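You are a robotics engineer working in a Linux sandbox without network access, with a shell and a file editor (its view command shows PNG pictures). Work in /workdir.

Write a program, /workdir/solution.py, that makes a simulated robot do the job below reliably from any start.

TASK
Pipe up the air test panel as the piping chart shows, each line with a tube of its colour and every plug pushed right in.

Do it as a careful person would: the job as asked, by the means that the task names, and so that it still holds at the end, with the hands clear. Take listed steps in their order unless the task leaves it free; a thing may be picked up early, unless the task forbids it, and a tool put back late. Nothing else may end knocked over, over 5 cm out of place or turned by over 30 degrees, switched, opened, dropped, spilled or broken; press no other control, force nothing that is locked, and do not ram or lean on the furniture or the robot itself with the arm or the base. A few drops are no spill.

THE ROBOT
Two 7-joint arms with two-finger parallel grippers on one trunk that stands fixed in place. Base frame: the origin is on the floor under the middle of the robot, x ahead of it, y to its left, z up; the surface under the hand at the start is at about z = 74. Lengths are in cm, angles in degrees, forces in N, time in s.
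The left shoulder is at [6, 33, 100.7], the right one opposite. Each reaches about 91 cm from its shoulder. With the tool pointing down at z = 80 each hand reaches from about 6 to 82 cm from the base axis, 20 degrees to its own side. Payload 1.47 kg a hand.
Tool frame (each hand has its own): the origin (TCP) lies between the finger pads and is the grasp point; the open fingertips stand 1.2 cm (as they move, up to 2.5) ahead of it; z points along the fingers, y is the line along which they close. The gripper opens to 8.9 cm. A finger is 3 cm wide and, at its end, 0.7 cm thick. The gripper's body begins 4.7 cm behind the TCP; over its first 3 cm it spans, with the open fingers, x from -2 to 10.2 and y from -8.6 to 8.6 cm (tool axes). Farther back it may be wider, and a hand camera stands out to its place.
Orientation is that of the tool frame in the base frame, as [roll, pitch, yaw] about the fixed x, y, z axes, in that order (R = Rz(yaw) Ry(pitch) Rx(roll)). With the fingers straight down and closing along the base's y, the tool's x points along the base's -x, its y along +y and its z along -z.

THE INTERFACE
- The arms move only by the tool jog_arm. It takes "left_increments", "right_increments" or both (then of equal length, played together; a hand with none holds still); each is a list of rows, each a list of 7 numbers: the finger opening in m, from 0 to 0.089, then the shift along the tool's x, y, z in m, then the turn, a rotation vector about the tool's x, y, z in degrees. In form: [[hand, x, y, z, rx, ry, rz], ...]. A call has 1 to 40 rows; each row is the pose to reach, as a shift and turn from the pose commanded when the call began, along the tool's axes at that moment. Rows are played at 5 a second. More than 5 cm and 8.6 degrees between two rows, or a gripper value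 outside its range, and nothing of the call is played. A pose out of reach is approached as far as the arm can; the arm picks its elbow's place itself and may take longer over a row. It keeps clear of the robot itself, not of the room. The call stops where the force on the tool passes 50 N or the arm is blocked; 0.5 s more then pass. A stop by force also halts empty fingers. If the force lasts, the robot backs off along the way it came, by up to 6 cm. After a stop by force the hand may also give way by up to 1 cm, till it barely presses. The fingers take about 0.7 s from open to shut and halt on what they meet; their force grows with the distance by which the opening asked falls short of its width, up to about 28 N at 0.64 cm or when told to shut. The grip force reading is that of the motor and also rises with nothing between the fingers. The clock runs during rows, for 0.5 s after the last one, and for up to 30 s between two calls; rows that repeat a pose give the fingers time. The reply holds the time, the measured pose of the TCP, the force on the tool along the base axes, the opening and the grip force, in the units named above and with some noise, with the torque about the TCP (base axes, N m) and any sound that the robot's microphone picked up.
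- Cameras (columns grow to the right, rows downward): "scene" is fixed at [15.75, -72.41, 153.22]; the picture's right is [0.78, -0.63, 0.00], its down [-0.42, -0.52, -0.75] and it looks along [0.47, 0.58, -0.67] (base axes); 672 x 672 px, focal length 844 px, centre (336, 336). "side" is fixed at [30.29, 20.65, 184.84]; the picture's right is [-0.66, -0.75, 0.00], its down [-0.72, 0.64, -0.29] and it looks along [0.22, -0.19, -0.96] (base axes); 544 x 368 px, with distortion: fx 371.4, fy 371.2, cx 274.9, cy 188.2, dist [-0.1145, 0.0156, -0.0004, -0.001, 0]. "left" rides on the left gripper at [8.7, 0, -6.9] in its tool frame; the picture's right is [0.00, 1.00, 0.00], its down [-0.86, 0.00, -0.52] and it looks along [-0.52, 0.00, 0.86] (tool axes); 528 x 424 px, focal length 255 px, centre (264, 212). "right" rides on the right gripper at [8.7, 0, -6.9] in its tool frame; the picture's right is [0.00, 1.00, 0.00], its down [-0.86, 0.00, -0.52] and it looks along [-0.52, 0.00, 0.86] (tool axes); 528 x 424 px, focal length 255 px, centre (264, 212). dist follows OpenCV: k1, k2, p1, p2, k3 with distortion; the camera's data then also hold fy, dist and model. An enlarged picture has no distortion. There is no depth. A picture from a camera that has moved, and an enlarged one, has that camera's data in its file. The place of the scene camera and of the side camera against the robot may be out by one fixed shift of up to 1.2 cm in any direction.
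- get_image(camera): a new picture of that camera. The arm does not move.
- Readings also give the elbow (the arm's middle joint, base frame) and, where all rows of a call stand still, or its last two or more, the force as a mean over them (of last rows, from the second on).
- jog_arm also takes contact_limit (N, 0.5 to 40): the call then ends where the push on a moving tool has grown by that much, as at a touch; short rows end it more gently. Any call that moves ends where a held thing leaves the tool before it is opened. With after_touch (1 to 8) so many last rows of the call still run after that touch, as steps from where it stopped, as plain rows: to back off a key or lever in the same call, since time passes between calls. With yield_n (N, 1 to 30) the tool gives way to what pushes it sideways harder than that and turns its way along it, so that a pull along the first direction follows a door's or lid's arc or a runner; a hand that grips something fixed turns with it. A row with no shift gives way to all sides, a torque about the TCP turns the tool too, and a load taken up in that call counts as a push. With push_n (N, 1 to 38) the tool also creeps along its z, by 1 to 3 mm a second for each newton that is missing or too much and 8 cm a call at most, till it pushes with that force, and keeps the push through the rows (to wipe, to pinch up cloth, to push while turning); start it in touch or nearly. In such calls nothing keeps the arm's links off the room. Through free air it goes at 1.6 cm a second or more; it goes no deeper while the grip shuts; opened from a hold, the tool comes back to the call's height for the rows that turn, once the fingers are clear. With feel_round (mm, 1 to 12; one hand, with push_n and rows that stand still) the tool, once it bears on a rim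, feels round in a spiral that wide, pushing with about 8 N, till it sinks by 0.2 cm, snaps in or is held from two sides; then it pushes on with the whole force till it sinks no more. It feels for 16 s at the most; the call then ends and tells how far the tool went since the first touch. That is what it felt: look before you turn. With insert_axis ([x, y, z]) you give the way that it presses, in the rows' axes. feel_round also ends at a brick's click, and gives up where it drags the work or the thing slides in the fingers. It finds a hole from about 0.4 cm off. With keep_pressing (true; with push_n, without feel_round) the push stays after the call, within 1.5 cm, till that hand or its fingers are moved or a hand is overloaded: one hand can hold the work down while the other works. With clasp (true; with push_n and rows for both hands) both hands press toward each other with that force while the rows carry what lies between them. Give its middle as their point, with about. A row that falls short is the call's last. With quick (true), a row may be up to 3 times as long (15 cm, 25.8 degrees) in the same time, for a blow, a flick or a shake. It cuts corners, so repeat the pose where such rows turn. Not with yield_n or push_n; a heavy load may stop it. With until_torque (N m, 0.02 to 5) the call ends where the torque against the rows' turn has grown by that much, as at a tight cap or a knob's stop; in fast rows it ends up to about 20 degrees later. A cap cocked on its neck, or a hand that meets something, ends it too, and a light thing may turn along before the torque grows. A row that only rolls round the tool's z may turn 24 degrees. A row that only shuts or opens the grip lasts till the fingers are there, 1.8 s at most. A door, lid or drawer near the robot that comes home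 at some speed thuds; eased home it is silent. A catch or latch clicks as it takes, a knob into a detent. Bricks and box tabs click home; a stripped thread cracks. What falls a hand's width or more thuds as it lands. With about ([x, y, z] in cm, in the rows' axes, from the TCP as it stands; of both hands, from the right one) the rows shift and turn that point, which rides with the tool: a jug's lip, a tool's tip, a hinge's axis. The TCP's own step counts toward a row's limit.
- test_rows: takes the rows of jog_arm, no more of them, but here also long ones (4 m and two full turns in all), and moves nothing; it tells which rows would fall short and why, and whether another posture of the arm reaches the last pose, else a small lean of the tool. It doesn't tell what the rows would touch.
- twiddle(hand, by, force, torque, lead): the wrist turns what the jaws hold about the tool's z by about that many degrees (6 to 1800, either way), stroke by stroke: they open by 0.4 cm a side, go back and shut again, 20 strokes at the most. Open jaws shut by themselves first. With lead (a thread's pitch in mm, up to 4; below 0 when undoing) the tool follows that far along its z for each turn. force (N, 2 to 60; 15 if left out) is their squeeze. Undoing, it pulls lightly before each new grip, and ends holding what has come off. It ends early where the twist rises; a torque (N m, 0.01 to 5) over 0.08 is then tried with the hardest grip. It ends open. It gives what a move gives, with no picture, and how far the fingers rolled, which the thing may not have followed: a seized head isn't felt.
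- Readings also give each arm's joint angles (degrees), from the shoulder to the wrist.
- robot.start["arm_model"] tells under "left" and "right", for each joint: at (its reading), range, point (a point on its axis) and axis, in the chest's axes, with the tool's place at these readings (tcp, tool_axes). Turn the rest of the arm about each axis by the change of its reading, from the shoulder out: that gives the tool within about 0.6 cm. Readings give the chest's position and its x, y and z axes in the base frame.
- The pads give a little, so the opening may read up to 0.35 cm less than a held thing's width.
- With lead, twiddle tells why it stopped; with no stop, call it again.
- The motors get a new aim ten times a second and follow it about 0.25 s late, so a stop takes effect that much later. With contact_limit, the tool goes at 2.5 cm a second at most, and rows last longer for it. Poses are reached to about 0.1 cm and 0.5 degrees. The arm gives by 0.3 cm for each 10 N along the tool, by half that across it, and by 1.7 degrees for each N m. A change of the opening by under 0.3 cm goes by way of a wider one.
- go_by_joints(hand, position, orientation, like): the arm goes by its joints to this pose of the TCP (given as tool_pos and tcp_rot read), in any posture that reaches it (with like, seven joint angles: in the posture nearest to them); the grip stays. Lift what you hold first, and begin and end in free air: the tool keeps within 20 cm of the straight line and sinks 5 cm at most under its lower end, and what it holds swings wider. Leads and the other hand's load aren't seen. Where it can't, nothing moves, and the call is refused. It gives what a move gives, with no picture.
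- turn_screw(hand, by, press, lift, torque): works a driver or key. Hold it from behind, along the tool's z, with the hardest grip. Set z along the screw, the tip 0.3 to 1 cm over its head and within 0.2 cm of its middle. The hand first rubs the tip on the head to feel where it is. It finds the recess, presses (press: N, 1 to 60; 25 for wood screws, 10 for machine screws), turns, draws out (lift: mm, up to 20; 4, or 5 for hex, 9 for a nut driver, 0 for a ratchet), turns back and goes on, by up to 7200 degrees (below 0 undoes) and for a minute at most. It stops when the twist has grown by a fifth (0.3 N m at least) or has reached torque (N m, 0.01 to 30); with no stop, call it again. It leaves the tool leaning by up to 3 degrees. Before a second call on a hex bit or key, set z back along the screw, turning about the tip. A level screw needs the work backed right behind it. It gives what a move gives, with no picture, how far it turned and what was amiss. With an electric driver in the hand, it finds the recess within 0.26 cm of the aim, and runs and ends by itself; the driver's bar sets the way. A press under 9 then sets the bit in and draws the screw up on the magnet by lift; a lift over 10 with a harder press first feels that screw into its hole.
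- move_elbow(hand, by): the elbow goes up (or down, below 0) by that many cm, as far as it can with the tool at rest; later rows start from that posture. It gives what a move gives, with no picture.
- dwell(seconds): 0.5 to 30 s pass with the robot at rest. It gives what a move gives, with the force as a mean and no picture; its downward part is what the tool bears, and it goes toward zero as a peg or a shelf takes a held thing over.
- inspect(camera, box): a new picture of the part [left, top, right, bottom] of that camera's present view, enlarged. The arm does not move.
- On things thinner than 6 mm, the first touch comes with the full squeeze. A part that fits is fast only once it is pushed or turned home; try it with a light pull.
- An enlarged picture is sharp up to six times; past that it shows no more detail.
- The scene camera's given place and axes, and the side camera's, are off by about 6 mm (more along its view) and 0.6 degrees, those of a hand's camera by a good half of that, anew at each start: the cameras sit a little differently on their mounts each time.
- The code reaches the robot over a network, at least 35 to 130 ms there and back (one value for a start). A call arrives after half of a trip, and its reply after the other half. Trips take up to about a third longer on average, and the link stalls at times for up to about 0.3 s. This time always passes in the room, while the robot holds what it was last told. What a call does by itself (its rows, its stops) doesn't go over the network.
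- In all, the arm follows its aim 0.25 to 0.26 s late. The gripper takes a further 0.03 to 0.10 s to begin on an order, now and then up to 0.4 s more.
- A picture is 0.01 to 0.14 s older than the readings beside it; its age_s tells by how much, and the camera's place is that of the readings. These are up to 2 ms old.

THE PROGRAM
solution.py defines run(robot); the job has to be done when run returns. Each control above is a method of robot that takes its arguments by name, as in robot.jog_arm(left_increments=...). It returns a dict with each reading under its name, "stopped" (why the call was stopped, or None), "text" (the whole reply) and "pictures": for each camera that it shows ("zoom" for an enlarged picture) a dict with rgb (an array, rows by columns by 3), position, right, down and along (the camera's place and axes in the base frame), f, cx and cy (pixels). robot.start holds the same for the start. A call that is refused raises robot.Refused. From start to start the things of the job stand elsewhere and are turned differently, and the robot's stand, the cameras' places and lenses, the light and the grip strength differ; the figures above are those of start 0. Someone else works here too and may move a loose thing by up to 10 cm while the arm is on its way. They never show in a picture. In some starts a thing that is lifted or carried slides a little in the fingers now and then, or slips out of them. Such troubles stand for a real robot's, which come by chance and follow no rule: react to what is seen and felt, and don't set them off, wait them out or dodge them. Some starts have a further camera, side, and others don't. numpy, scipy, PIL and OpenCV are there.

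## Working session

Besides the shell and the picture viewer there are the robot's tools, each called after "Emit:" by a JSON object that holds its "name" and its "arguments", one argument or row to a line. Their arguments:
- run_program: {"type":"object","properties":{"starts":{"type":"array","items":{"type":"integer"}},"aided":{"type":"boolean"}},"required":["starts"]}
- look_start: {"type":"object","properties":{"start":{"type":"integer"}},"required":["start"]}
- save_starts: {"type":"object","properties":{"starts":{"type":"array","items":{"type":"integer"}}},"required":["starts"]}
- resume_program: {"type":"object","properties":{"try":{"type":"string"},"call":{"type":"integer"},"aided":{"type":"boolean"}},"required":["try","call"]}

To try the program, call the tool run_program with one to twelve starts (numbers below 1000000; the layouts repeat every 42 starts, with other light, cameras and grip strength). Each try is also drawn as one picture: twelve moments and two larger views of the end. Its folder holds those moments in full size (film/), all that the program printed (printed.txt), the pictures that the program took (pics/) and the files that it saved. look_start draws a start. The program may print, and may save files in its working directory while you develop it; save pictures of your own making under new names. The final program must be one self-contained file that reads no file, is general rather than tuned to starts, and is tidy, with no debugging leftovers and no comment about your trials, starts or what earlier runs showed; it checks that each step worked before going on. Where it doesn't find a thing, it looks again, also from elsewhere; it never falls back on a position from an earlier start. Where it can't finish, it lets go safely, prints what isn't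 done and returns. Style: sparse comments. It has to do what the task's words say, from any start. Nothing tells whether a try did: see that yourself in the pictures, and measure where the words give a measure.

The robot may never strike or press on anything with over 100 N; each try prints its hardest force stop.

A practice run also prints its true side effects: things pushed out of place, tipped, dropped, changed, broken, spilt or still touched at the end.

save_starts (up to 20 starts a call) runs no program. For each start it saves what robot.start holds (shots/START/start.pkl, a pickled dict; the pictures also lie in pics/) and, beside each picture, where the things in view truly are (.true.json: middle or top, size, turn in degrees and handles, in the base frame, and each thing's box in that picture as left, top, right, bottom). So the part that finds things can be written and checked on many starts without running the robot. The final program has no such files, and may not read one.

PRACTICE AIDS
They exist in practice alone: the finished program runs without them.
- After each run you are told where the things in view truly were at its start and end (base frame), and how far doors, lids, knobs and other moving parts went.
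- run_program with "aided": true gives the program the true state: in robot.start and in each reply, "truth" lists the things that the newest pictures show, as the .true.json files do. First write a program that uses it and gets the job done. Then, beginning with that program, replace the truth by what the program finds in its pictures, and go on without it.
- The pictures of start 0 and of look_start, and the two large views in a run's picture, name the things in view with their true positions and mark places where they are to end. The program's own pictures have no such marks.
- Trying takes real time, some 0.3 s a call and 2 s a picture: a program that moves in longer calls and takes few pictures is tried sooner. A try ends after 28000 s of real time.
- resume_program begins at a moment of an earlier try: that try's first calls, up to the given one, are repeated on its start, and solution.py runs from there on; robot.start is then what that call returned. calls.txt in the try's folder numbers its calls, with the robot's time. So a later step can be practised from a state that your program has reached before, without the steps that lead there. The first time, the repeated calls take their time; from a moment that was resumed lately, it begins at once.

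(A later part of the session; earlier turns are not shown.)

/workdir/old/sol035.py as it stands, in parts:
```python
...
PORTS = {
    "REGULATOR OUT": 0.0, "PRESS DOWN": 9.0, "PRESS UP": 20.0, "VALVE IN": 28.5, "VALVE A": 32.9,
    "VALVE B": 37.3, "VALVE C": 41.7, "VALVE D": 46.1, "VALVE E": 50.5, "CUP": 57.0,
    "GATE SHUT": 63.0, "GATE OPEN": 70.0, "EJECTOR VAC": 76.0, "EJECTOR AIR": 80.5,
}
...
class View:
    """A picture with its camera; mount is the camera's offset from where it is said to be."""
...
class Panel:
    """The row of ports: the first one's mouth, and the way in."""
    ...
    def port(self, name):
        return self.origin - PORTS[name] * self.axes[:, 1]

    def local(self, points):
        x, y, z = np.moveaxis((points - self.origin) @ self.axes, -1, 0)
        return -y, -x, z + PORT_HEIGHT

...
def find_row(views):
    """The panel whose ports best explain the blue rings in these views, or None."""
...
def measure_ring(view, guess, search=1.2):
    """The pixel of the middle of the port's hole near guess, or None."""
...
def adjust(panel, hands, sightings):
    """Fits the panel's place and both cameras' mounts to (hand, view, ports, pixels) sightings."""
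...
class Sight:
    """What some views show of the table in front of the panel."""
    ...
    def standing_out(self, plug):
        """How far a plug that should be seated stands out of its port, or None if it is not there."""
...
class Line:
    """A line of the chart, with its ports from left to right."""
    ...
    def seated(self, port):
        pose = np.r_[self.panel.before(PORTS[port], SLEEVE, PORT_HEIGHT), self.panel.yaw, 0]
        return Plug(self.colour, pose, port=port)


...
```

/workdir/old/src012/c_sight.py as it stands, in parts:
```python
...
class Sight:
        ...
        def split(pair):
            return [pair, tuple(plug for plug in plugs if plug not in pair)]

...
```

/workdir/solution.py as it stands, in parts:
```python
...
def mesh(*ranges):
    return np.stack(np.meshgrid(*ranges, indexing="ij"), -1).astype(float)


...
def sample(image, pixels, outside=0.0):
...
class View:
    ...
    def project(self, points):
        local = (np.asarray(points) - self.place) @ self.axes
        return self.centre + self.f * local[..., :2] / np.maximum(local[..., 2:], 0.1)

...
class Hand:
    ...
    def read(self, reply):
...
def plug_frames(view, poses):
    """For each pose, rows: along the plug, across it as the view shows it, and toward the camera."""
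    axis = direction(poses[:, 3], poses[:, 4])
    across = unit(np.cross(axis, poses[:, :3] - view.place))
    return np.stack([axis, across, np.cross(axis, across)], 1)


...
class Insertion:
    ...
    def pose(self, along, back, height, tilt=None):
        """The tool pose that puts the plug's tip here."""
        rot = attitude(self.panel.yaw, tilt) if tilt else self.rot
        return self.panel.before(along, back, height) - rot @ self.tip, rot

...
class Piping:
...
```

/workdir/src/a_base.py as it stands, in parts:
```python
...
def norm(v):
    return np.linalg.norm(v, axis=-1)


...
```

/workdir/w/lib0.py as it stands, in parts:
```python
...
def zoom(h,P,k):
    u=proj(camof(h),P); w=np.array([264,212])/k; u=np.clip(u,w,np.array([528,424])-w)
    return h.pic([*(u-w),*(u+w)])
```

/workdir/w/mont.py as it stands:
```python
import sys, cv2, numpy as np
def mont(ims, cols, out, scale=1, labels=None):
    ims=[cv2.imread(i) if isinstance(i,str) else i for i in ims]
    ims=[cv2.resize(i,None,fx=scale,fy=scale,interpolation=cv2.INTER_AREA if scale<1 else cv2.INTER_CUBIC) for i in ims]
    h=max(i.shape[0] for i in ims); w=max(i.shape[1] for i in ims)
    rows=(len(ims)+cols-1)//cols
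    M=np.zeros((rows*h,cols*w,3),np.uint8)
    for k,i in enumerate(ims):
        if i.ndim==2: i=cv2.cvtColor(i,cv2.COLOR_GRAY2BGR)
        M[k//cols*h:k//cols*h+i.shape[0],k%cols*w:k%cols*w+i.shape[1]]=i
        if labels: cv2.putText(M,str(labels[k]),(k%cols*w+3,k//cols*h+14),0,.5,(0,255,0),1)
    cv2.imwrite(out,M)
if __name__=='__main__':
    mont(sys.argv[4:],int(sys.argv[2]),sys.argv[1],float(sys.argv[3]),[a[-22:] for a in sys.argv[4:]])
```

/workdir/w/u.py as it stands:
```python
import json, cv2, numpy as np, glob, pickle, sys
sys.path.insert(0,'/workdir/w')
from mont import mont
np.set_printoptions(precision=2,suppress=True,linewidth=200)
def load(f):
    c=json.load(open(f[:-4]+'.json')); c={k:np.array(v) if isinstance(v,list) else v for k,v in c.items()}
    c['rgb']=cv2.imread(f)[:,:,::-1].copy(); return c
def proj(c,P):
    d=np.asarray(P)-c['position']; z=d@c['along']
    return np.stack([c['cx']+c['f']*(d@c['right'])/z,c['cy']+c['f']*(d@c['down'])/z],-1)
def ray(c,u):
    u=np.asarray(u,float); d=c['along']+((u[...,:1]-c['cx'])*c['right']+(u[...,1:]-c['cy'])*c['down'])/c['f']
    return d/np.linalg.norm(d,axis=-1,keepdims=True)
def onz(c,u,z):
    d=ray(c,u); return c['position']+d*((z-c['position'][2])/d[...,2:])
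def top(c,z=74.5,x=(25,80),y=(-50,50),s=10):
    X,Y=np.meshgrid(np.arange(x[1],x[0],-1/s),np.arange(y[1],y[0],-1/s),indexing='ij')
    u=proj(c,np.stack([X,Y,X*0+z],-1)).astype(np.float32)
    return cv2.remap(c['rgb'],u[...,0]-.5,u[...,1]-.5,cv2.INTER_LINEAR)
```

```bash
cd /workdir && cat > w/gap.py <<'EOF'
import sys,glob,os,importlib.util,types
sys.path.insert(0,'/workdir/w')
from u import *
def module(path):
    spec=importlib.util.spec_from_file_location('S',path); S=importlib.util.module_from_spec(spec); spec.loader.exec_module(S); return S
S=module('/workdir/old/sol035.py')
def calib(r):
    f=r+'/panel.pkl'; g='/tmp/cal_'+os.path.basename(r)+'.pkl'
    for x in (f,g):
        if os.path.exists(x):
            o,y,m=pickle.load(open(x,'rb')); return S.Panel(o,y),m
    ps=sorted(glob.glob(r+'/pics/*zoom.png'),key=lambda p:int(os.path.basename(p).split('_')[0]))
    V=[S.View(load(p)) for p in ps[:12]]
    panel=S.find_row(V[:4]); hands=[types.SimpleNamespace(n=0),types.SimpleNamespace(n=1)]; si=[]
    for v,h in zip(V[4:],(0,0,1,1,0,0,1,1)):
        seen={n:S.measure_ring(v,panel.port(n)) for n in S.PORTS}; seen={n:p for n,p in seen.items() if p is not None}
        if seen: si.append((hands[h],v,list(seen),np.array(list(seen.values()))))
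    panel,miss=S.adjust(panel,hands,si)
    pickle.dump((panel.origin,panel.yaw,[h.mount for h in hands]),open(g,'wb'))
    return panel,[h.mount for h in hands]
GROUPS=((0, 20), (28, 42), (46, 63), (70, 81))
def checks(r):
    "all pairs of check pictures: (group, files)"
    panel,m=calib(r)
    ps=sorted(glob.glob(r+'/pics/*zoom.json'),key=lambda p:int(os.path.basename(p).split('_')[0]))
    loc=[panel.local(np.array(json.load(open(p))['position'])) for p in ps]; out=[]
    for k in range(len(ps)-1):
        for g in GROUPS:
            c=sum(g)/2
            if np.allclose(loc[k],(c-4.5,2,27),atol=.6) and np.allclose(loc[k+1],(c+4.5,2,27),atol=.6):
                out.append((g,[p[:-5]+'.png' for p in ps[k:k+2]]))
    return panel,m,out
if __name__=='__main__':
    for r in sorted(glob.glob(sys.argv[1])):
        panel,m,cs=checks(r); lines=[S.Line(panel,*e) for e in S.CHART]; print(r,panel.origin)
        for g,fs in cs:
            sight=S.Sight([S.View(load(f),m[g[0]>42]) for f in fs],panel)
            o={p:sight.standing_out(l.seated(p)) for l in lines for p in l.ports if g[0]<=S.PORTS[p]<=g[1]}
            print('  ',os.path.basename(fs[0]),{p.split()[-1]:None if v is None else round(float(v),2) for p,v in o.items()})
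EOF
./py w/gap.py 'runs/035*'
```

```text
runs/035_start2940 [66.15 34.52 78.73]
   679_zoom.png {'OUT': 0.08, 'UP': 0.04, 'DOWN': 0.04}
   683_zoom.png {'IN': 0.04, 'A': 0.04, 'B': 0.0, 'C': 0.0}
   689_zoom.png {'D': -0.04, 'SHUT': -0.04, 'E': -0.04, 'CUP': -0.04}
   693_zoom.png {'OPEN': -0.04, 'AIR': 0.0, 'VAC': 0.0}
runs/035_start2986 [61.17 44.48 78.81]
   170_zoom.png {'OUT': None, 'UP': 0.24, 'DOWN': 0.04}
   189_zoom.png {'OUT': None, 'UP': 0.0, 'DOWN': 0.0}
   193_zoom.png {'IN': None, 'A': None, 'B': 0.08, 'C': None}
   442_zoom.png {'OUT': 0.0, 'UP': -0.04, 'DOWN': -0.04}
   447_zoom.png {'IN': -0.04, 'A': -0.04, 'B': 0.08, 'C': None}
   453_zoom.png {'D': None, 'SHUT': None, 'E': -0.08, 'CUP': 0.4}
   473_zoom.png {'OUT': 0.0, 'UP': -0.04, 'DOWN': -0.04}
   479_zoom.png {'IN': -0.04, 'A': -0.04, 'B': 0.08, 'C': None}
   484_zoom.png {'D': None, 'SHUT': None, 'E': -0.08, 'CUP': 0.12}
   488_zoom.png {'OPEN': None, 'AIR': -0.04, 'VAC': None}
   756_zoom.png {'OUT': 0.0, 'UP': -0.04, 'DOWN': -0.04}
   760_zoom.png {'IN': 0.0, 'A': 0.0, 'B': 0.04, 'C': 0.0}
   766_zoom.png {'D': -0.08, 'SHUT': -0.08, 'E': -0.08, 'CUP': 0.12}
   770_zoom.png {'OPEN': -0.08, 'AIR': -0.04, 'VAC': -0.08}
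runs/035_start3033 [61.11 29.51 78.78]
   734_zoom.png {'OUT': 0.04, 'UP': 0.04, 'DOWN': 0.0}
   739_zoom.png {'IN': 0.0, 'A': 0.0, 'B': -0.04, 'C': 0.0}
   744_zoom.png {'D': -0.12, 'SHUT': -0.08, 'E': -0.12, 'CUP': -0.04}
   748_zoom.png {'OPEN': -0.04, 'AIR': -0.08, 'VAC': 0.0}
runs/035_start3076 [61.12 39.47 78.77]
   650_zoom.png {'OUT': -0.04, 'UP': -0.04, 'DOWN': -0.04}
   654_zoom.png {'IN': 0.0, 'A': 0.0, 'B': 0.0, 'C': 0.04}
   659_zoom.png {'D': -0.08, 'SHUT': -0.04, 'E': -0.04, 'CUP': -0.08}
   663_zoom.png {'OPEN': -0.2, 'AIR': -0.12, 'VAC': -0.12}
runs/035_start3119 [66.17 39.45 78.77]
   670_zoom.png {'OUT': 0.0, 'UP': 0.0, 'DOWN': -0.04}
   674_zoom.png {'IN': -0.04, 'A': -0.08, 'B': -0.04, 'C': -0.04}
   679_zoom.png {'D': -0.08, 'SHUT': -0.08, 'E': -0.08, 'CUP': -0.08}
   683_zoom.png {'OPEN': -0.08, 'AIR': -0.08, 'VAC': -0.08}
runs/035_start3162 [56.11 39.48 78.77]
   711_zoom.png {'OUT': -0.04, 'UP': 0.04, 'DOWN': -0.04}
   715_zoom.png {'IN': -0.04, 'A': -0.04, 'B': -0.04, 'C': -0.04}
   720_zoom.png {'D': -0.08, 'SHUT': -0.04, 'E': -0.04, 'CUP': -0.08}
   724_zoom.png {'OPEN': 0.08, 'AIR': -0.08, 'VAC': -0.08}
   743_zoom.png {'OUT': -0.04, 'UP': 0.04, 'DOWN': -0.04}
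   748_zoom.png {'IN': -0.04, 'A': -0.04, 'B': -0.04, 'C': -0.08}
   754_zoom.png {'D': -0.08, 'SHUT': -0.08, 'E': -0.08, 'CUP': -0.08}
   758_zoom.png {'OPEN': -0.04, 'AIR': -0.04, 'VAC': -0.08}
runs/035_start3206 [56.16 29.45 78.76]
   703_zoom.png {'OUT': 0.04, 'UP': 0.08, 'DOWN': 0.04}
   707_zoom.png {'IN': 0.04, 'A': 0.04, 'B': 0.0, 'C': 0.0}
   712_zoom.png {'D': -0.08, 'SHUT': -0.08, 'E': -0.04, 'CUP': -0.04}
   717_zoom.png {'OPEN': -0.08, 'AIR': -0.08, 'VAC': -0.08}
runs/035_start3250 [71.09 34.47 78.79]
   669_zoom.png {'OUT': -0.04, 'UP': 0.0, 'DOWN': -0.04}
   673_zoom.png {'IN': 0.0, 'A': 0.04, 'B': 0.0, 'C': 0.04}
   678_zoom.png {'D': 0.08, 'SHUT': 0.08, 'E': 0.08, 'CUP': 0.08}
   682_zoom.png {'OPEN': 0.12, 'AIR': 0.12, 'VAC': 0.12}
runs/035_start3294 [56.11 39.53 78.73]
   680_zoom.png {'OUT': 0.04, 'UP': 0.04, 'DOWN': 0.0}
   685_zoom.png {'IN': 0.0, 'A': 0.0, 'B': None, 'C': 0.0}
   690_zoom.png {'D': -0.04, 'SHUT': -0.04, 'E': -0.04, 'CUP': -0.04}
   694_zoom.png {'OPEN': -0.08, 'AIR': -0.08, 'VAC': 0.0}
   758_zoom.png {'OUT': 0.04, 'UP': 0.04, 'DOWN': 0.0}
   762_zoom.png {'IN': 0.0, 'A': 0.04, 'B': 0.08, 'C': 0.04}
   767_zoom.png {'D': -0.08, 'SHUT': -0.08, 'E': -0.04, 'CUP': -0.08}
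   772_zoom.png {'OPEN': 0.0, 'AIR': -0.04, 'VAC': -0.04}
runs/035_start3338 [66.15 39.49 78.77]
   096_zoom.png {'OPEN': 0.36, 'AIR': None, 'VAC': None}
   117_zoom.png {'OPEN': -0.08, 'AIR': None, 'VAC': None}
   722_zoom.png {'OUT': 0.0, 'UP': 0.04, 'DOWN': -0.04}
   726_zoom.png {'IN': -0.04, 'A': 0.0, 'B': -0.04, 'C': -0.04}
   731_zoom.png {'D': -0.08, 'SHUT': -0.08, 'E': -0.08, 'CUP': -0.04}
   735_zoom.png {'OPEN': -0.04, 'AIR': -0.04, 'VAC': -0.04}
runs/035_start3382 [61.1  34.47 78.78]
   671_zoom.png {'OUT': -0.04, 'UP': -0.04, 'DOWN': -0.04}
   675_zoom.png {'IN': -0.04, 'A': 0.0, 'B': 0.0, 'C': 0.08}
   680_zoom.png {'D': -0.08, 'SHUT': -0.08, 'E': -0.08, 'CUP': -0.04}
   684_zoom.png {'OPEN': -0.04, 'AIR': 0.0, 'VAC': 0.0}
runs/035_start3425 [56.12 49.44 78.77]
   640_zoom.png {'OUT': 0.0, 'UP': 0.04, 'DOWN': 0.0}
   644_zoom.png {'IN': -0.04, 'A': 0.0, 'B': -0.04, 'C': -0.04}
   650_zoom.png {'D': -0.08, 'SHUT': -0.08, 'E': -0.04, 'CUP': 0.0}
   654_zoom.png {'OPEN': 0.04, 'AIR': 0.0, 'VAC': -0.04}
```

```bash
cd /workdir && cat > w/res2.py <<'EOF'
# res2.py RUNDIR secs 'filled list' [extra code] -> resume build for a clean run
from gap import *
r,secs,filled=sys.argv[1],int(sys.argv[2]),sys.argv[3].split(',')
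extra=sys.argv[4] if len(sys.argv)>4 else 'pass'
panel,m=calib(r)
filled=[p for p in S.PORTS if p.split()[-1] in filled or 'all' in filled]
open('solution.py','w').write(''.join(open(f).read() for f in sorted(glob.glob('src/*.py')))+f'''
_run=run
def run(robot):
    global CAP, locate_panel
    org,yaw,m,filled={[float(x) for x in panel.origin]},{float(panel.yaw)},{[[float(x) for x in y] for y in m]},{filled}
    CAP=robot.start['clock']+{secs}
    def locate_panel(hands):
        for h,x in zip(hands,m): h.mount=np.array(x)
        return Panel(org,yaw)
    init=Line.__init__
    def init2(s,*a):
        init(s,*a); s.filled=[p for p in s.ports if p in filled]
    Line.__init__=init2
    pinit=Piping.__init__
    def pinit2(s,*a):
        pinit(s,*a); {extra}
    Piping.__init__=pinit2
    _run(robot)
''')
EOF
./py w/res2.py runs/035_start2986 60 OUT,IN,UP,A,DOWN,B,E,AIR,CUP 's.doubtful=True; s.silent.add("CUP")'; ./py - <<'EOF'
from gap import *
from PIL import Image
fs=['runs/035_start2986/pics/453_zoom.png','runs/035_start2986/pics/484_zoom.png','runs/035_start2986/pics/170_zoom.png','runs/035_start3294/pics/685_zoom.png','runs/035_start3162/pics/724_zoom.png','runs/035_start3338/pics/096_zoom.png']
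M=Image.new('RGB',(528*3,424*2))
for k,f in enumerate(fs): M.paste(Image.open(f),(k%3*528,k//3*424))
M.save('/tmp/a.png')
EOF
```

```text
(no output)
```

Emit:
{"name": "resume_program", "arguments": {
  "try": "035_start2986",
  "call": 395
}}

```text
start 2986: the program ran to its end; ended at 782 s after 75 calls; force stops 0; side effects: none; picture: runs/036_start2986/film.png
truly, at the start (base frame, cm): black air tube middle [43.0, 18.6, 74.4]; black plug middle [54.9, 16.8, 74.7], turned -110.0 degrees; black plug middle [53.2, 12.3, 74.7], turned -110.0 degrees; white air tube middle [41.0, 30.1, 74.6]; white plug middle [50.8, 36.8, 74.7], turned -67.0 degrees; white plug middle [52.3, 33.6, 74.7], turned -61.0 degrees; blue air tube middle [38.7, -8.7, 74.4]; blue plug middle [49.3, -3.1, 74.7], turned -74.0 degrees; blue plug middle [50.6, -7.7, 74.7], turned -74.0 degrees; white air tube middle [45.9, -18.9, 74.4]; white plug middle [56.1, -12.5, 74.7], turned -70.0 degrees; white plug middle [57.7, -17.0, 74.7], turned -70.0 degrees; blue air tube middle [35.3, 26.2, 74.7]; blue plug middle [47.5, 25.4, 74.7], turned -106.0 degrees; blue plug middle [45.4, 19.4, 74.7], turned -112.0 degrees; red air tube middle [42.7, -32.5, 74.4]
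truly, at the end (base frame, cm): black air tube middle [51.4, 30.3, 77.8]; black plug middle [60.4, 44.4, 78.8], turned -89.0 degrees; black plug middle [60.4, 16.0, 78.8], turned -91.0 degrees; white air tube middle [49.1, 18.1, 76.8]; white plug middle [60.4, 24.5, 78.8], turned -90.0 degrees; white plug middle [60.4, 11.6, 78.8], turned -91.0 degrees; blue air tube middle [38.7, -8.6, 74.4]; blue plug middle [49.3, -3.0, 74.7], turned -73.0 degrees; blue plug middle [50.6, -7.6, 74.7], turned -74.0 degrees; white air tube middle [46.0, -19.2, 74.4]; white plug middle [56.0, -12.5, 74.7], turned -69.0 degrees; white plug middle [57.8, -17.0, 74.7], turned -68.0 degrees; blue air tube middle [51.4, 21.3, 77.1]; blue plug middle [60.4, 35.4, 78.8], turned -88.0 degrees; blue plug middle [60.3, 7.2, 78.8], turned -92.0 degrees; red air tube middle [52.0, -21.0, 77.3]
Stopped: cap
Not done: white tube into VALVE C, white tube into GATE OPEN, blue tube into VALVE D, blue tube into GATE SHUT, yellow tube into EJECTOR VAC
```

View /tmp/a.png

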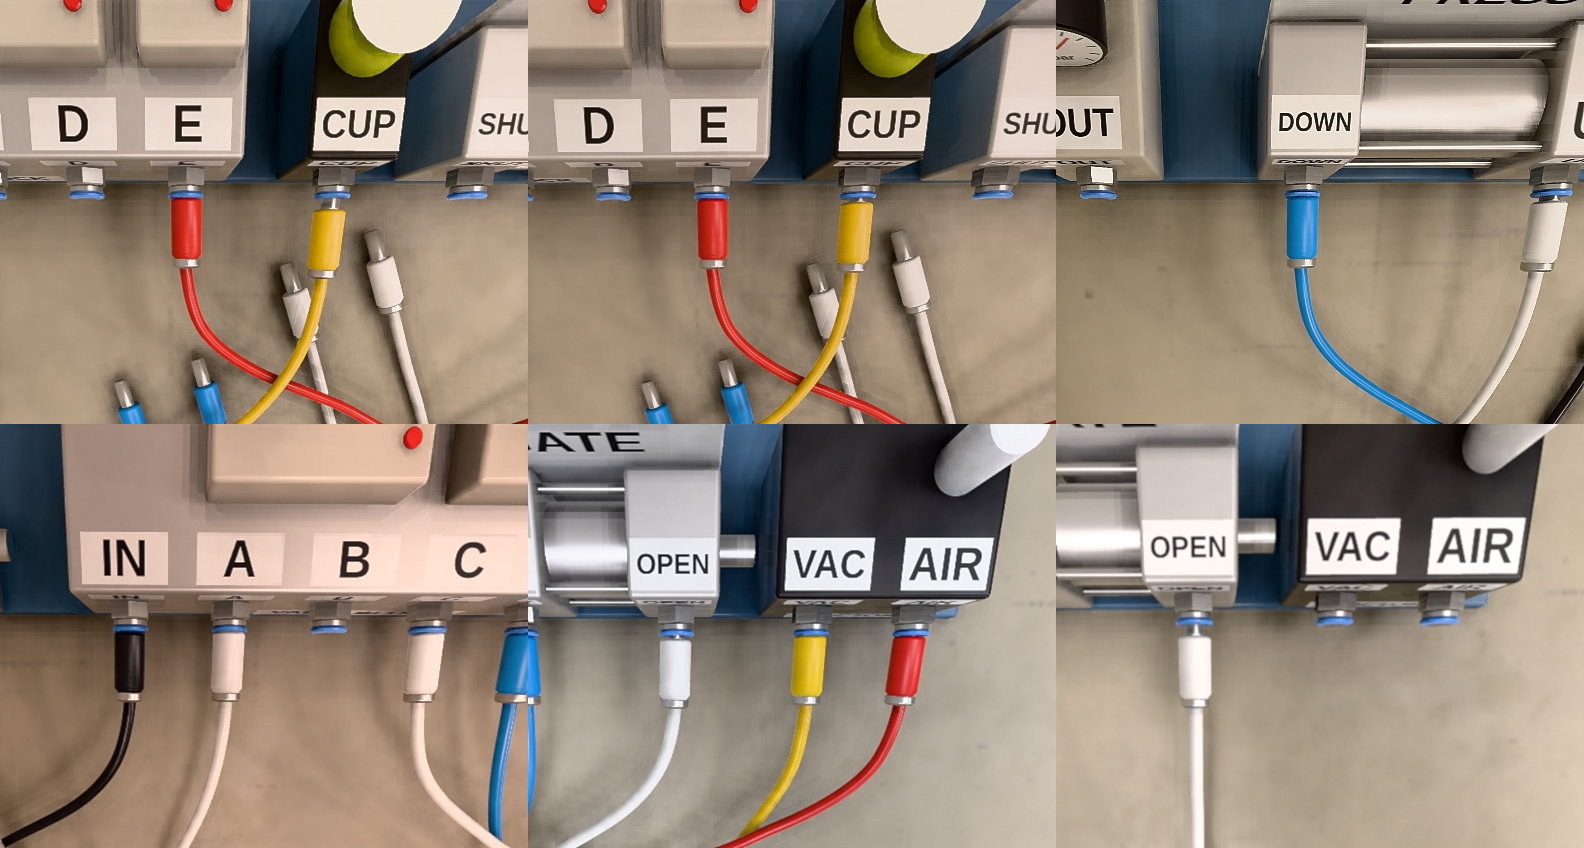

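```bash
cd /workdir && grep -E 'RESEAT|nudge|PUSHED|down|gap [0-9.]+$|HANDLE|heard' runs/036_start2986/log.txt | cut -c1-200 | head -40; ./py w/gap.py 'runs/036*'; for r in 034_start2884 032_start2022 034_start2801; do echo $r; grep -E 'nudge|PUSHED|HELD' runs/$r/log.txt | grep -B13 'snap False' | cut -c1-170; done
```

```text
RESEAT CUP 0.4400000000000001
   down [-0.06  0.03  0.01] [0.1  0.09 0.19]
   gap 1.42
   nudge [ 1.17  0.03 -0.08] [-7.7  -0.71  1.85] 1.42 
   nudge [ 1.25  0.03 -0.21] [-14.54  -0.96   2.95] 1.42 
   nudge [ 1.34  0.01 -0.28] [-17.79  -0.98   1.09] 1.42 
    . 710.6 r [ 59.   -12.51  80.93] [179.5, -13.2, 0.2] F [-18.7   -1.77   0.04] gap 1.42 el -25.33 [ 29  24  -7 117  -5  27  27] EXTRA {'heard': 'snap'}
   nudge [ 1.78  0.   -0.17] [-18.7   -1.77   0.04] 1.42 snap
   nudge [ 1.79 -0.02 -0.03] [ 1.23  2.69 -6.59] 1.42 snap
   nudge [ 1.79 -0.   -0.04] [ 1.76  2.65 -5.06] 1.42 snap
   nudge [ 1.78 -0.   -0.03] [4.89 2.23 0.07] 1.42 snap
   PUSHED snap True depth 1.78 pull -4.9 [ 1.78 -0.   -0.03]
   nudge [ 1.78 -0.01 -0.03] [ 1.84  0.04 -0.09] 1.42 snap
HANDLE 741.5 <yellow [ 40.64 -20.78  74.71] y-94.4 p0.0 L1.00> EJECTOR VAC right tries 0
   down [0.04 0.03 0.15] [-0.38  0.43  3.05]
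   gap 0.56
runs/036_start2986 [61.17 44.48 78.81]
   443_zoom.png {'OUT': 0.0, 'UP': 0.0, 'DOWN': -0.08}
   448_zoom.png {'IN': -0.04, 'A': -0.04, 'B': 0.08, 'C': None}
   454_zoom.png {'D': None, 'SHUT': None, 'E': -0.04, 'CUP': 0.44}
   473_zoom.png {'OUT': 0.0, 'UP': -0.04, 'DOWN': -0.04}
   478_zoom.png {'IN': 0.0, 'A': -0.04, 'B': 0.04, 'C': None}
   484_zoom.png {'D': None, 'SHUT': None, 'E': 0.0, 'CUP': -0.04}
   488_zoom.png {'OPEN': None, 'AIR': -0.04, 'VAC': None}
034_start2884
   nudge [ 0.26 -0.01  0.41] [-0.21  0.25 -1.44] 1.4 snapsnap
   nudge [-0.24 -0.03  0.42] [ 0.04 -0.04 -0.51] 1.4 snapsnap
   nudge [-0.43 -0.06  0.3 ] [-0.15 -0.49 -0.2 ] 1.4 snapsnap
   nudge [0.26 0.04 0.39] [-0.41 -0.34 -0.19] 1.4 snapsnap
   nudge [0.47 0.01 0.37] [-5.17 -0.06  3.29] 1.4 snapsnap
   nudge [0.72 0.01 0.35] [-7.08 -0.37  4.6 ] 1.4 snapsnap
   nudge [0.92 0.01 0.31] [-12.37  -0.49   3.98] 1.4 snapsnap
   nudge [0.93 0.02 0.29] [-16.61  -0.26   2.16] 1.4 snapsnap
   nudge [1.16 0.02 0.1 ] [-20.99  -0.03   1.08] 1.36 snapsnap
   nudge [1.3  0.   0.06] [-24.07   0.73  -0.35] 1.36 snapsnap
   nudge [1.37 0.02 0.1 ] [  1.98   1.3  -12.  ] 1.36 snapsnap
   nudge [1.37 0.03 0.1 ] [-1.61  1.17 -7.93] 1.36 snapsnap
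   nudge [1.37 0.02 0.1 ] [ 4.97 -0.96 -8.74] 1.36 snapsnap
   PUSHED snap False depth 1.3 pull -5.0 [1.37 0.02 0.1 ]
032_start2022
   nudge [ 0.08 -0.03  0.07] [-11.97   0.28   2.23] 1.42 snapsnap
   nudge [ 0.09 -0.08 -0.06] [-3.59 -0.47  0.62] 1.42 snapsnap
   nudge [-0.24  0.04 -0.16] [-0.1   0.   -0.15] 1.42 snapsnap
   nudge [-0.33  0.1  -0.25] [-0.04  0.18  0.03] 1.42 snapsnap
   nudge [-0.38 -0.   -0.26] [ 0.19 -0.26 -0.37] 1.42 snapsnap
   nudge [ 0.14 -0.02 -0.44] [-2.6   0.13 -0.84] 1.42 snapsnap
   nudge [ 0.4  -0.03 -0.67] [-3.17 -0.05 -3.45] 1.42 snapsnap
   nudge [ 0.57  0.   -0.64] [-7.49 -0.81 -4.12] 1.42 snapsnap
   nudge [ 0.89 -0.   -0.61] [-11.46   0.34  -2.27] 1.42 snapsnap
   nudge [ 0.98  0.   -0.62] [-17.91   0.94   0.71] 1.42 snapsnap
   nudge [ 1.09 -0.01 -0.63] [-24.79   1.5    1.79] 1.42 snapsnap
   nudge [ 1.06 -0.02 -0.38] [ 1.81 -1.24 -4.74] 1.42 snapsnap
   nudge [ 1.05 -0.03 -0.32] [ 3.98 -1.47 -3.8 ] 1.42 snapsnap
   PUSHED snap False depth 1.09 pull -4.0 [ 1.05 -0.03 -0.32]
034_start2801
   nudge [-0.36  0.05 -0.53] [-0.43  0.12 -0.28] 1.4 snapsnap
   nudge [ 0.26  0.03 -0.68] [-0.06  0.04 -0.3 ] 1.4 snapsnap
   nudge [ 0.64  0.03 -0.55] [-0.16  0.27  0.05] 1.4 snapsnap
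   nudge [ 0.92  0.02 -0.56] [ 0.14 -0.09 -0.42] 1.4 snapsnap
   nudge [ 1.31 -0.   -0.55] [-1.07  0.21 -0.18] 1.4 snapsnap
   nudge [ 1.3  -0.06 -0.79] [-9.44  0.91  1.93] 1.4 snapsnap
   nudge [ 1.36 -0.12 -1.02] [-17.65   1.08   1.57] 1.4 snapsnap
   nudge [ 1.4  -0.14 -1.17] [-21.81   0.62   0.38] 1.4 snapsnap
   nudge [ 1.83 -0.16 -1.05] [-22.31   1.66  -0.14] 1.38 snapsnap
   nudge [ 1.88 -0.13 -1.07] [-32.85   3.81   2.97] 1.38 snapsnap
   nudge [ 1.8   0.13 -0.5 ] [-1.33 -0.94 -1.66] 1.38 snapsnap
   nudge [ 1.63  0.15 -0.48] [ 0.09  0.5  -0.51] 1.38 snapsnap
   nudge [ 1.43  0.13 -0.48] [-0.09  0.23 -0.22] 1.38 snapsnap
   PUSHED snap False depth 1.88 pull 0.1 [ 1.43  0.13 -0.48]
   nudge [-0.43  0.23  0.02] [ 0.19  0.29 -0.43] 1.38 snapsnap
   nudge [0.28 0.22 0.  ] [-0.1   0.32 -0.23] 1.38 snapsnap
   nudge [ 0.62  0.26 -0.02] [-0.07  0.29 -0.43] 1.38 snapsnap
   nudge [ 0.67  0.25 -0.05] [-7.28  0.92  1.91] 1.38 snapsnap
   nudge [ 0.66  0.17 -0.24] [-14.61   2.07   1.96] 1.38 snapsnap
   nudge [ 0.72  0.16 -0.37] [-20.57   1.9    1.21] 1.38 snapsnap
   nudge [ 0.93  0.18 -0.6 ] [-24.31   1.04  -1.42] 1.38 snapsnap
   nudge [ 0.89  0.33 -0.11] [-2.49 -0.19 -0.67] 1.38 snapsnap
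   nudge [0.72 0.38 0.01] [ 0.07  0.38 -0.05] 1.38 snapsnap
   nudge [0.48 0.36 0.04] [-0.11  0.33  0.02] 1.38 snapsnap
   PUSHED snap False depth 0.93 pull 0.1 [0.48 0.36 0.04]
```

```bash
cd /workdir && cp old/sol035.py solution.py && cat > w/gap2.py <<'EOF'
from gap import *
from multiprocessing import Pool
def one(r):
    try: panel,m,cs=checks(r)
    except Exception as e: return []
    return [(r,panel.origin,panel.yaw,m[g[0]>42],g,fs) for g,fs in cs]
if __name__=='__main__':
    rs=[r for r in sorted(glob.glob('runs/0[23]*')) if r[5:8] in('024','032','034','035','036')]
    with Pool(4) as p: D=sum(p.map(one,rs),[])
    pickle.dump(D,open('/tmp/checks.pkl','wb')); print(len(D))
EOF
./py w/gap2.py; nproc; ./py - <<'EOF'
from gap import *
D=pickle.load(open('/tmp/checks.pkl','rb'))
import random; random.seed(1)
tiles=[]
for r,o,y,m,g,fs in random.sample(D,14):
    panel=S.Panel(o,y); lines=[S.Line(panel,*e) for e in S.CHART]
    v=S.View(load(fs[random.random()<.5]),m)
    for l in lines:
        for p in l.ports:
            if g[0]<=S.PORTS[p]<=g[1]:
                pl=l.seated(p); sp=S.mesh(np.arange(2.8,-2.4,-.02),np.arange(1.1,-1.1,-.02)); a,s=sp.reshape(-1,2).T
                loc=np.stack([a,s,np.sqrt(np.maximum(.49-s*s,0))],-1)
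                px=v.project(pl.middle+loc@S.plug_frames(v,pl.pose[None])[0]).reshape(sp.shape)
                t=S.sample(v.rgb,px).copy()
                for e in (1.3,-1.3,-1.7,1.6): t[int((2.8-e)/.02),:8]=(0,255,0)
                tiles.append(t)
tiles=tiles[:45]
cv2.imwrite('/tmp/a.png',np.vstack([np.hstack(tiles[k*15:k*15+15]) for k in range(3)])[:,:,::-1])
EOF
```

```text
271
2
```

View /tmp/a.png

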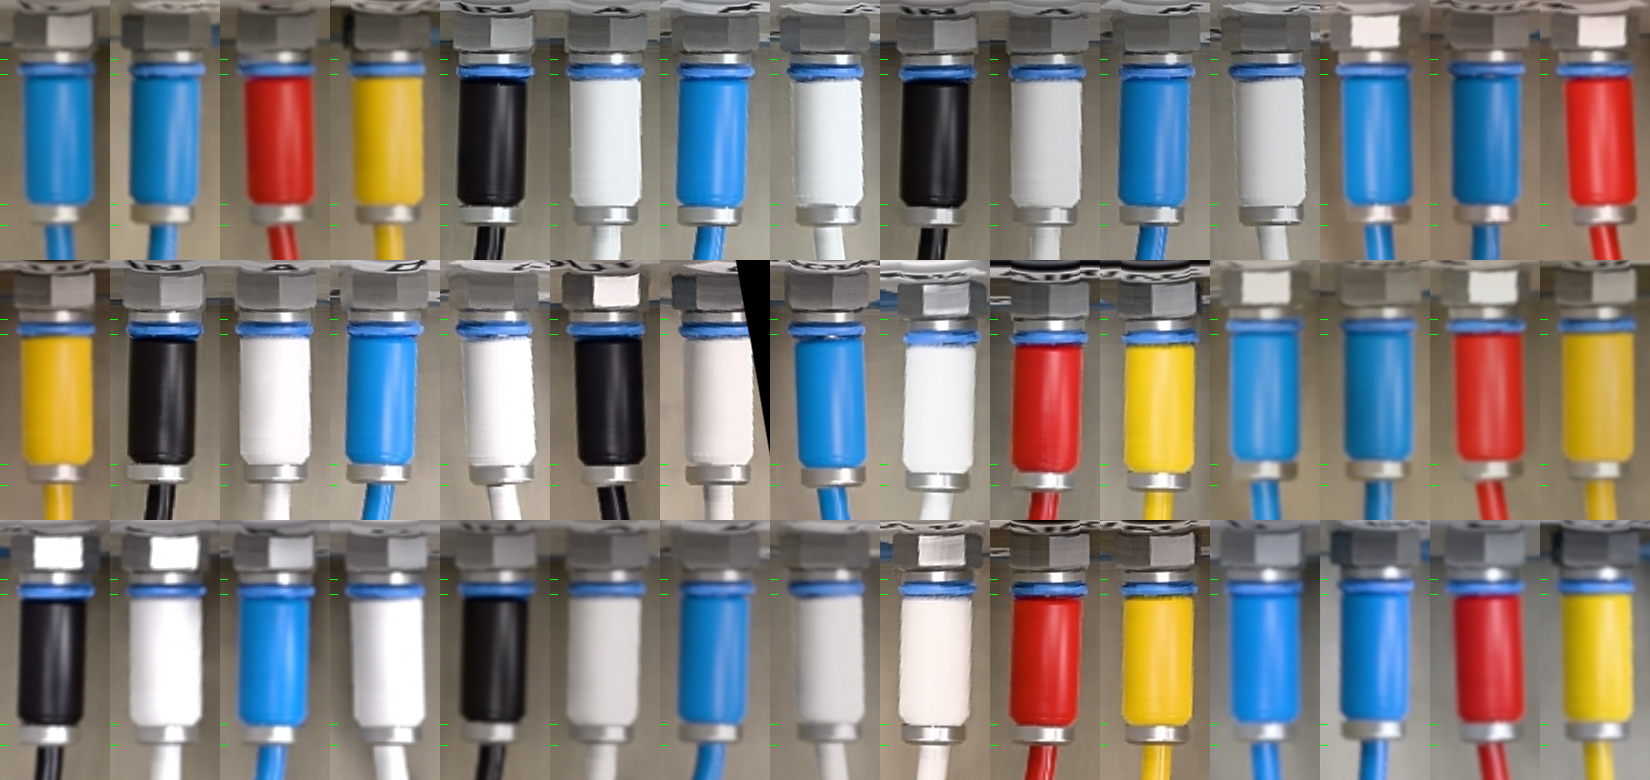

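```bash
cd /workdir && cat > w/gap3.py <<'EOF'
from gap import *
from multiprocessing import Pool
def one(d):
    r,o,y,m,g,fs=d
    panel=S.Panel(o,y); lines=[S.Line(panel,*e) for e in S.CHART]; out=[]
    sight=S.Sight([S.View(load(f),m) for f in fs],panel)
    for l in lines:
        for p in l.ports:
            if g[0]<=S.PORTS[p]<=g[1]:
                pl=l.seated(p); old=sight.standing_out(pl)
                if old is None: continue
                T=[]
                for v in sight.views:
                    sp=S.mesh(np.arange(2.8,-3.8,-.02),np.arange(1.1,-1.1,-.02)); a,s=sp.reshape(-1,2).T
                    loc=np.stack([a,s,np.sqrt(np.maximum(.49-s*s,0))],-1)
                    T.append(S.sample(v.rgb,v.project(pl.middle+loc@S.plug_frames(v,pl.pose[None])[0]).reshape(sp.shape)))
                out.append(dict(r=r,f=fs[0],port=p,colour=l.colour,old=old,T=T,d=d))
    return out
if __name__=='__main__':
    with Pool(2) as p: R=sum(p.map(one,pickle.load(open('/tmp/checks.pkl','rb'))),[])
    pickle.dump(R,open('/tmp/strips.pkl','wb')); print(len(R))
EOF
./py w/gap3.py; ./py - <<'EOF'
from gap import *
from scipy.ndimage import gaussian_filter1d as g1
R=pickle.load(open('/tmp/strips.pkl','rb'))
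A=np.arange(2.8,-3.8,-.02); Sd=np.arange(1.1,-1.1,-.02)
def meas(t,old,sig,w,mode):
    t=t[:,abs(Sd)<w].astype(np.float32)
    if t[20:230].max(-1).min()==0: return np.nan
    d=g1(t,sig/.02,axis=0,order=1)
    ring=(d[...,2]-d[...,0]).mean(1); ring=A[np.where(abs(A-1.55)<.25,ring,-1e9).argmax()]
    st=S.norm(d).mean(1) if mode==0 else S.norm(d.mean(1))
    e=A[np.where(abs(A+1.3+old)<.21,st,-1e9).argmax()]
    return ring-e
for sig,w,mode in ((.05,.4,0),(.05,.4,1),(.03,.5,0),(.03,.5,1),(.07,.5,1)):
    M=np.array([[meas(t,x['old'],sig,w,mode) for t in x['T']] for x in R]); m=np.nanmean(M,1)
    print(sig,w,mode,'nan',np.isnan(M).sum(),'pairdiff',np.nanpercentile(abs(M[:,0]-M[:,1]),[50,90,99,100]))
    for c in S.COLOURS:
        k=np.array([x['colour']==c for x in R]); print('   ',c,np.nanpercentile(m[k],[0,5,25,50,75,90,95,99]))
EOF
```

```text
881
0.05 0.4 0 nan 12 pairdiff [0.02 0.04 0.06 0.08]
    black [2.79 2.8  2.81 2.82 2.84 2.85 2.85 2.86]
    white [2.76 2.77 2.8  2.81 2.82 2.84 2.85 2.99]
    blue [2.8  2.81 2.82 2.84 2.85 2.87 2.9  2.95]
    red [2.8  2.81 2.82 2.84 2.85 2.87 2.89 2.91]
    yellow [2.8  2.81 2.83 2.84 2.86 2.88 2.98 3.27]
0.05 0.4 1 nan 12 pairdiff [0.02 0.04 0.06 0.06]
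    black [2.79 2.8  2.81 2.82 2.84 2.85 2.85 2.86]
    white [2.74 2.77 2.79 2.8  2.82 2.83 2.84 2.99]
    blue [2.79 2.81 2.82 2.84 2.85 2.87 2.9  2.95]
    red [2.8  2.81 2.82 2.84 2.85 2.87 2.89 2.91]
    yellow [2.8  2.81 2.82 2.84 2.86 2.88 2.98 3.27]
0.03 0.5 0 nan 16 pairdiff [0.02 0.04 0.06 0.1 ]
    black [2.78 2.79 2.81 2.82 2.84 2.85 2.85 2.86]
    white [2.74 2.79 2.81 2.82 2.83 2.85 2.86 3.01]
    blue [2.8  2.81 2.82 2.84 2.86 2.88 2.91 2.95]
    red [2.79 2.81 2.83 2.84 2.85 2.87 2.89 2.91]
    yellow [2.8  2.81 2.83 2.85 2.87 2.89 2.99 3.27]
0.03 0.5 1 nan 16 pairdiff [0.02 0.04 0.06 0.3 ]
    black [2.78 2.79 2.81 2.82 2.84 2.85 2.85 2.86]
    white [2.74 2.78 2.8  2.81 2.83 2.84 2.86 3.01]
    blue [2.79 2.81 2.82 2.84 2.86 2.87 2.91 2.99]
    red [2.79 2.81 2.82 2.84 2.85 2.87 2.89 2.91]
    yellow [2.79 2.8  2.82 2.84 2.87 2.89 2.98 3.27]
0.07 0.5 1 nan 16 pairdiff [0.02 0.02 0.04 0.08]
    black [2.79 2.8  2.82 2.82 2.83 2.84 2.85 2.86]
    white [2.75 2.77 2.79 2.8  2.81 2.82 2.84 2.98]
    blue [2.78 2.8  2.81 2.83 2.84 2.86 2.9  2.95]
    red [2.81 2.82 2.83 2.84 2.85 2.86 2.88 2.91]
    yellow [2.81 2.81 2.82 2.83 2.85 2.87 2.98 3.25]
```

```bash
cd /workdir && ./py - <<'EOF'
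from gap import *
from scipy.ndimage import gaussian_filter1d as g1
R=pickle.load(open('/tmp/strips.pkl','rb'))
A=np.arange(2.8,-3.8,-.02); Sd=np.arange(1.1,-1.1,-.02)
def meas(t,old,sig=.07,w=.5):
    t=t[:,abs(Sd)<w].astype(np.float32)
    if t[20:230].max(-1).min()==0: return np.nan
    d=g1(t,sig/.02,axis=0,order=1)
    ring=(d[...,2]-d[...,0]).mean(1); ring=A[np.where(abs(A-1.55)<.25,ring,-1e9).argmax()]
    e=A[np.where(abs(A+1.3+old)<.21,S.norm(d.mean(1)),-1e9).argmax()]
    return ring-e-2.82
last={}
for x in R: x['gap']=np.nanmean([meas(t,x['old']) for t in x['T']]); last[x['r'],x['port']]=x
tiles=[]
for x in sorted(R,key=lambda x:-x['gap']):
    fin=last[x['r'],x['port']] is x
    if x['gap']>.045 and (fin or x['gap']>.12):
        print(x['r'][5:],x['port'],round(x['gap'],2),round(x['old'],2),'FINAL'*fin,end=' | ')
        t=x['T'][0][:280].copy(); cv2.putText(t,'%.2f'%x['gap'],(2,14),0,.5,(255,0,255),1); tiles.append(t)
tiles+=[tiles[0]*0]*45
cv2.imwrite('/tmp/a.png',np.vstack([np.hstack(tiles[k*15:k*15+15]) for k in range(3)])[:,:,::-1])
EOF
```

```text
034_start2399 VALVE D 0.74 0.72  | 032_start2022 EJECTOR AIR 0.65 0.6  | 036_start2986 CUP 0.5 0.44  | 035_start2986 CUP 0.49 0.4  | 035_start3338 GATE OPEN 0.45 0.36  | 024_start1478 VALVE D 0.28 0.24  | 034_start2884 CUP 0.25 0.2  | 024_start1384 GATE OPEN 0.23 0.24  | 024_start1750 CUP 0.21 0.2  | 035_start2986 CUP 0.21 0.12 FINAL | 035_start2986 PRESS UP 0.19 0.24  | 035_start2986 CUP 0.18 0.12  | 024_start1750 CUP 0.16 0.08  | 035_start3033 EJECTOR VAC 0.14 0.0 FINAL | 035_start3162 GATE OPEN 0.13 0.08  | 024_start1571 GATE SHUT 0.13 0.04 FINAL | 024_start1617 CUP 0.13 0.04 FINAL | 024_start1429 PRESS DOWN 0.12 0.04 FINAL | 024_start1429 VALVE C 0.11 0.0 FINAL | 024_start1617 GATE SHUT 0.1 0.04 FINAL |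 024_start1297 VALVE D 0.1 0.04 FINAL | 032_start2311 EJECTOR VAC 0.1 0.04 FINAL | 032_start2065 GATE OPEN 0.1 0.08 FINAL | 036_start2986 VALVE B 0.09 0.04 FINAL | 024_start1571 EJECTOR AIR 0.09 -0.04 FINAL | 035_start2986 VALVE B 0.08 0.04 FINAL | 024_start1429 VALVE B 0.08 -0.04 FINAL | 035_start2986 EJECTOR AIR 0.08 -0.04 FINAL | 035_start3294 VALVE B 0.08 0.08 FINAL | 036_start2986 EJECTOR AIR 0.08 -0.04 FINAL | 035_start3162 PRESS DOWN 0.07 -0.04 FINAL | 032_start1979 EJECTOR AIR 0.07 -0.04 FINAL | 032_start1979 VALVE E 0.07 0.04 FINAL | 032_start2289 VALVE B 0.07 0.0 FINAL | 024_start1478 EJECTOR VAC 0.06 0.0 FINAL | 032_start1892 EJECTOR AIR 0.06 -0.04 FINAL | 035_start3162 VALVE E 0.05 -0.08 FINAL | 024_start1384 CUP 0.05 0.0 FINAL | 032_start2183 PRESS DOWN 0.05 -0.04 FINAL | 034_start2835 VALVE E 0.05 -0.04 FINAL | 032_start2183 GATE SHUT 0.05 -0.04 FINAL | 034_start2705 VALVE B 0.05 -0.08 FINAL | 035_start3382 GATE SHUT 0.05 -0.08 FINAL | 
```

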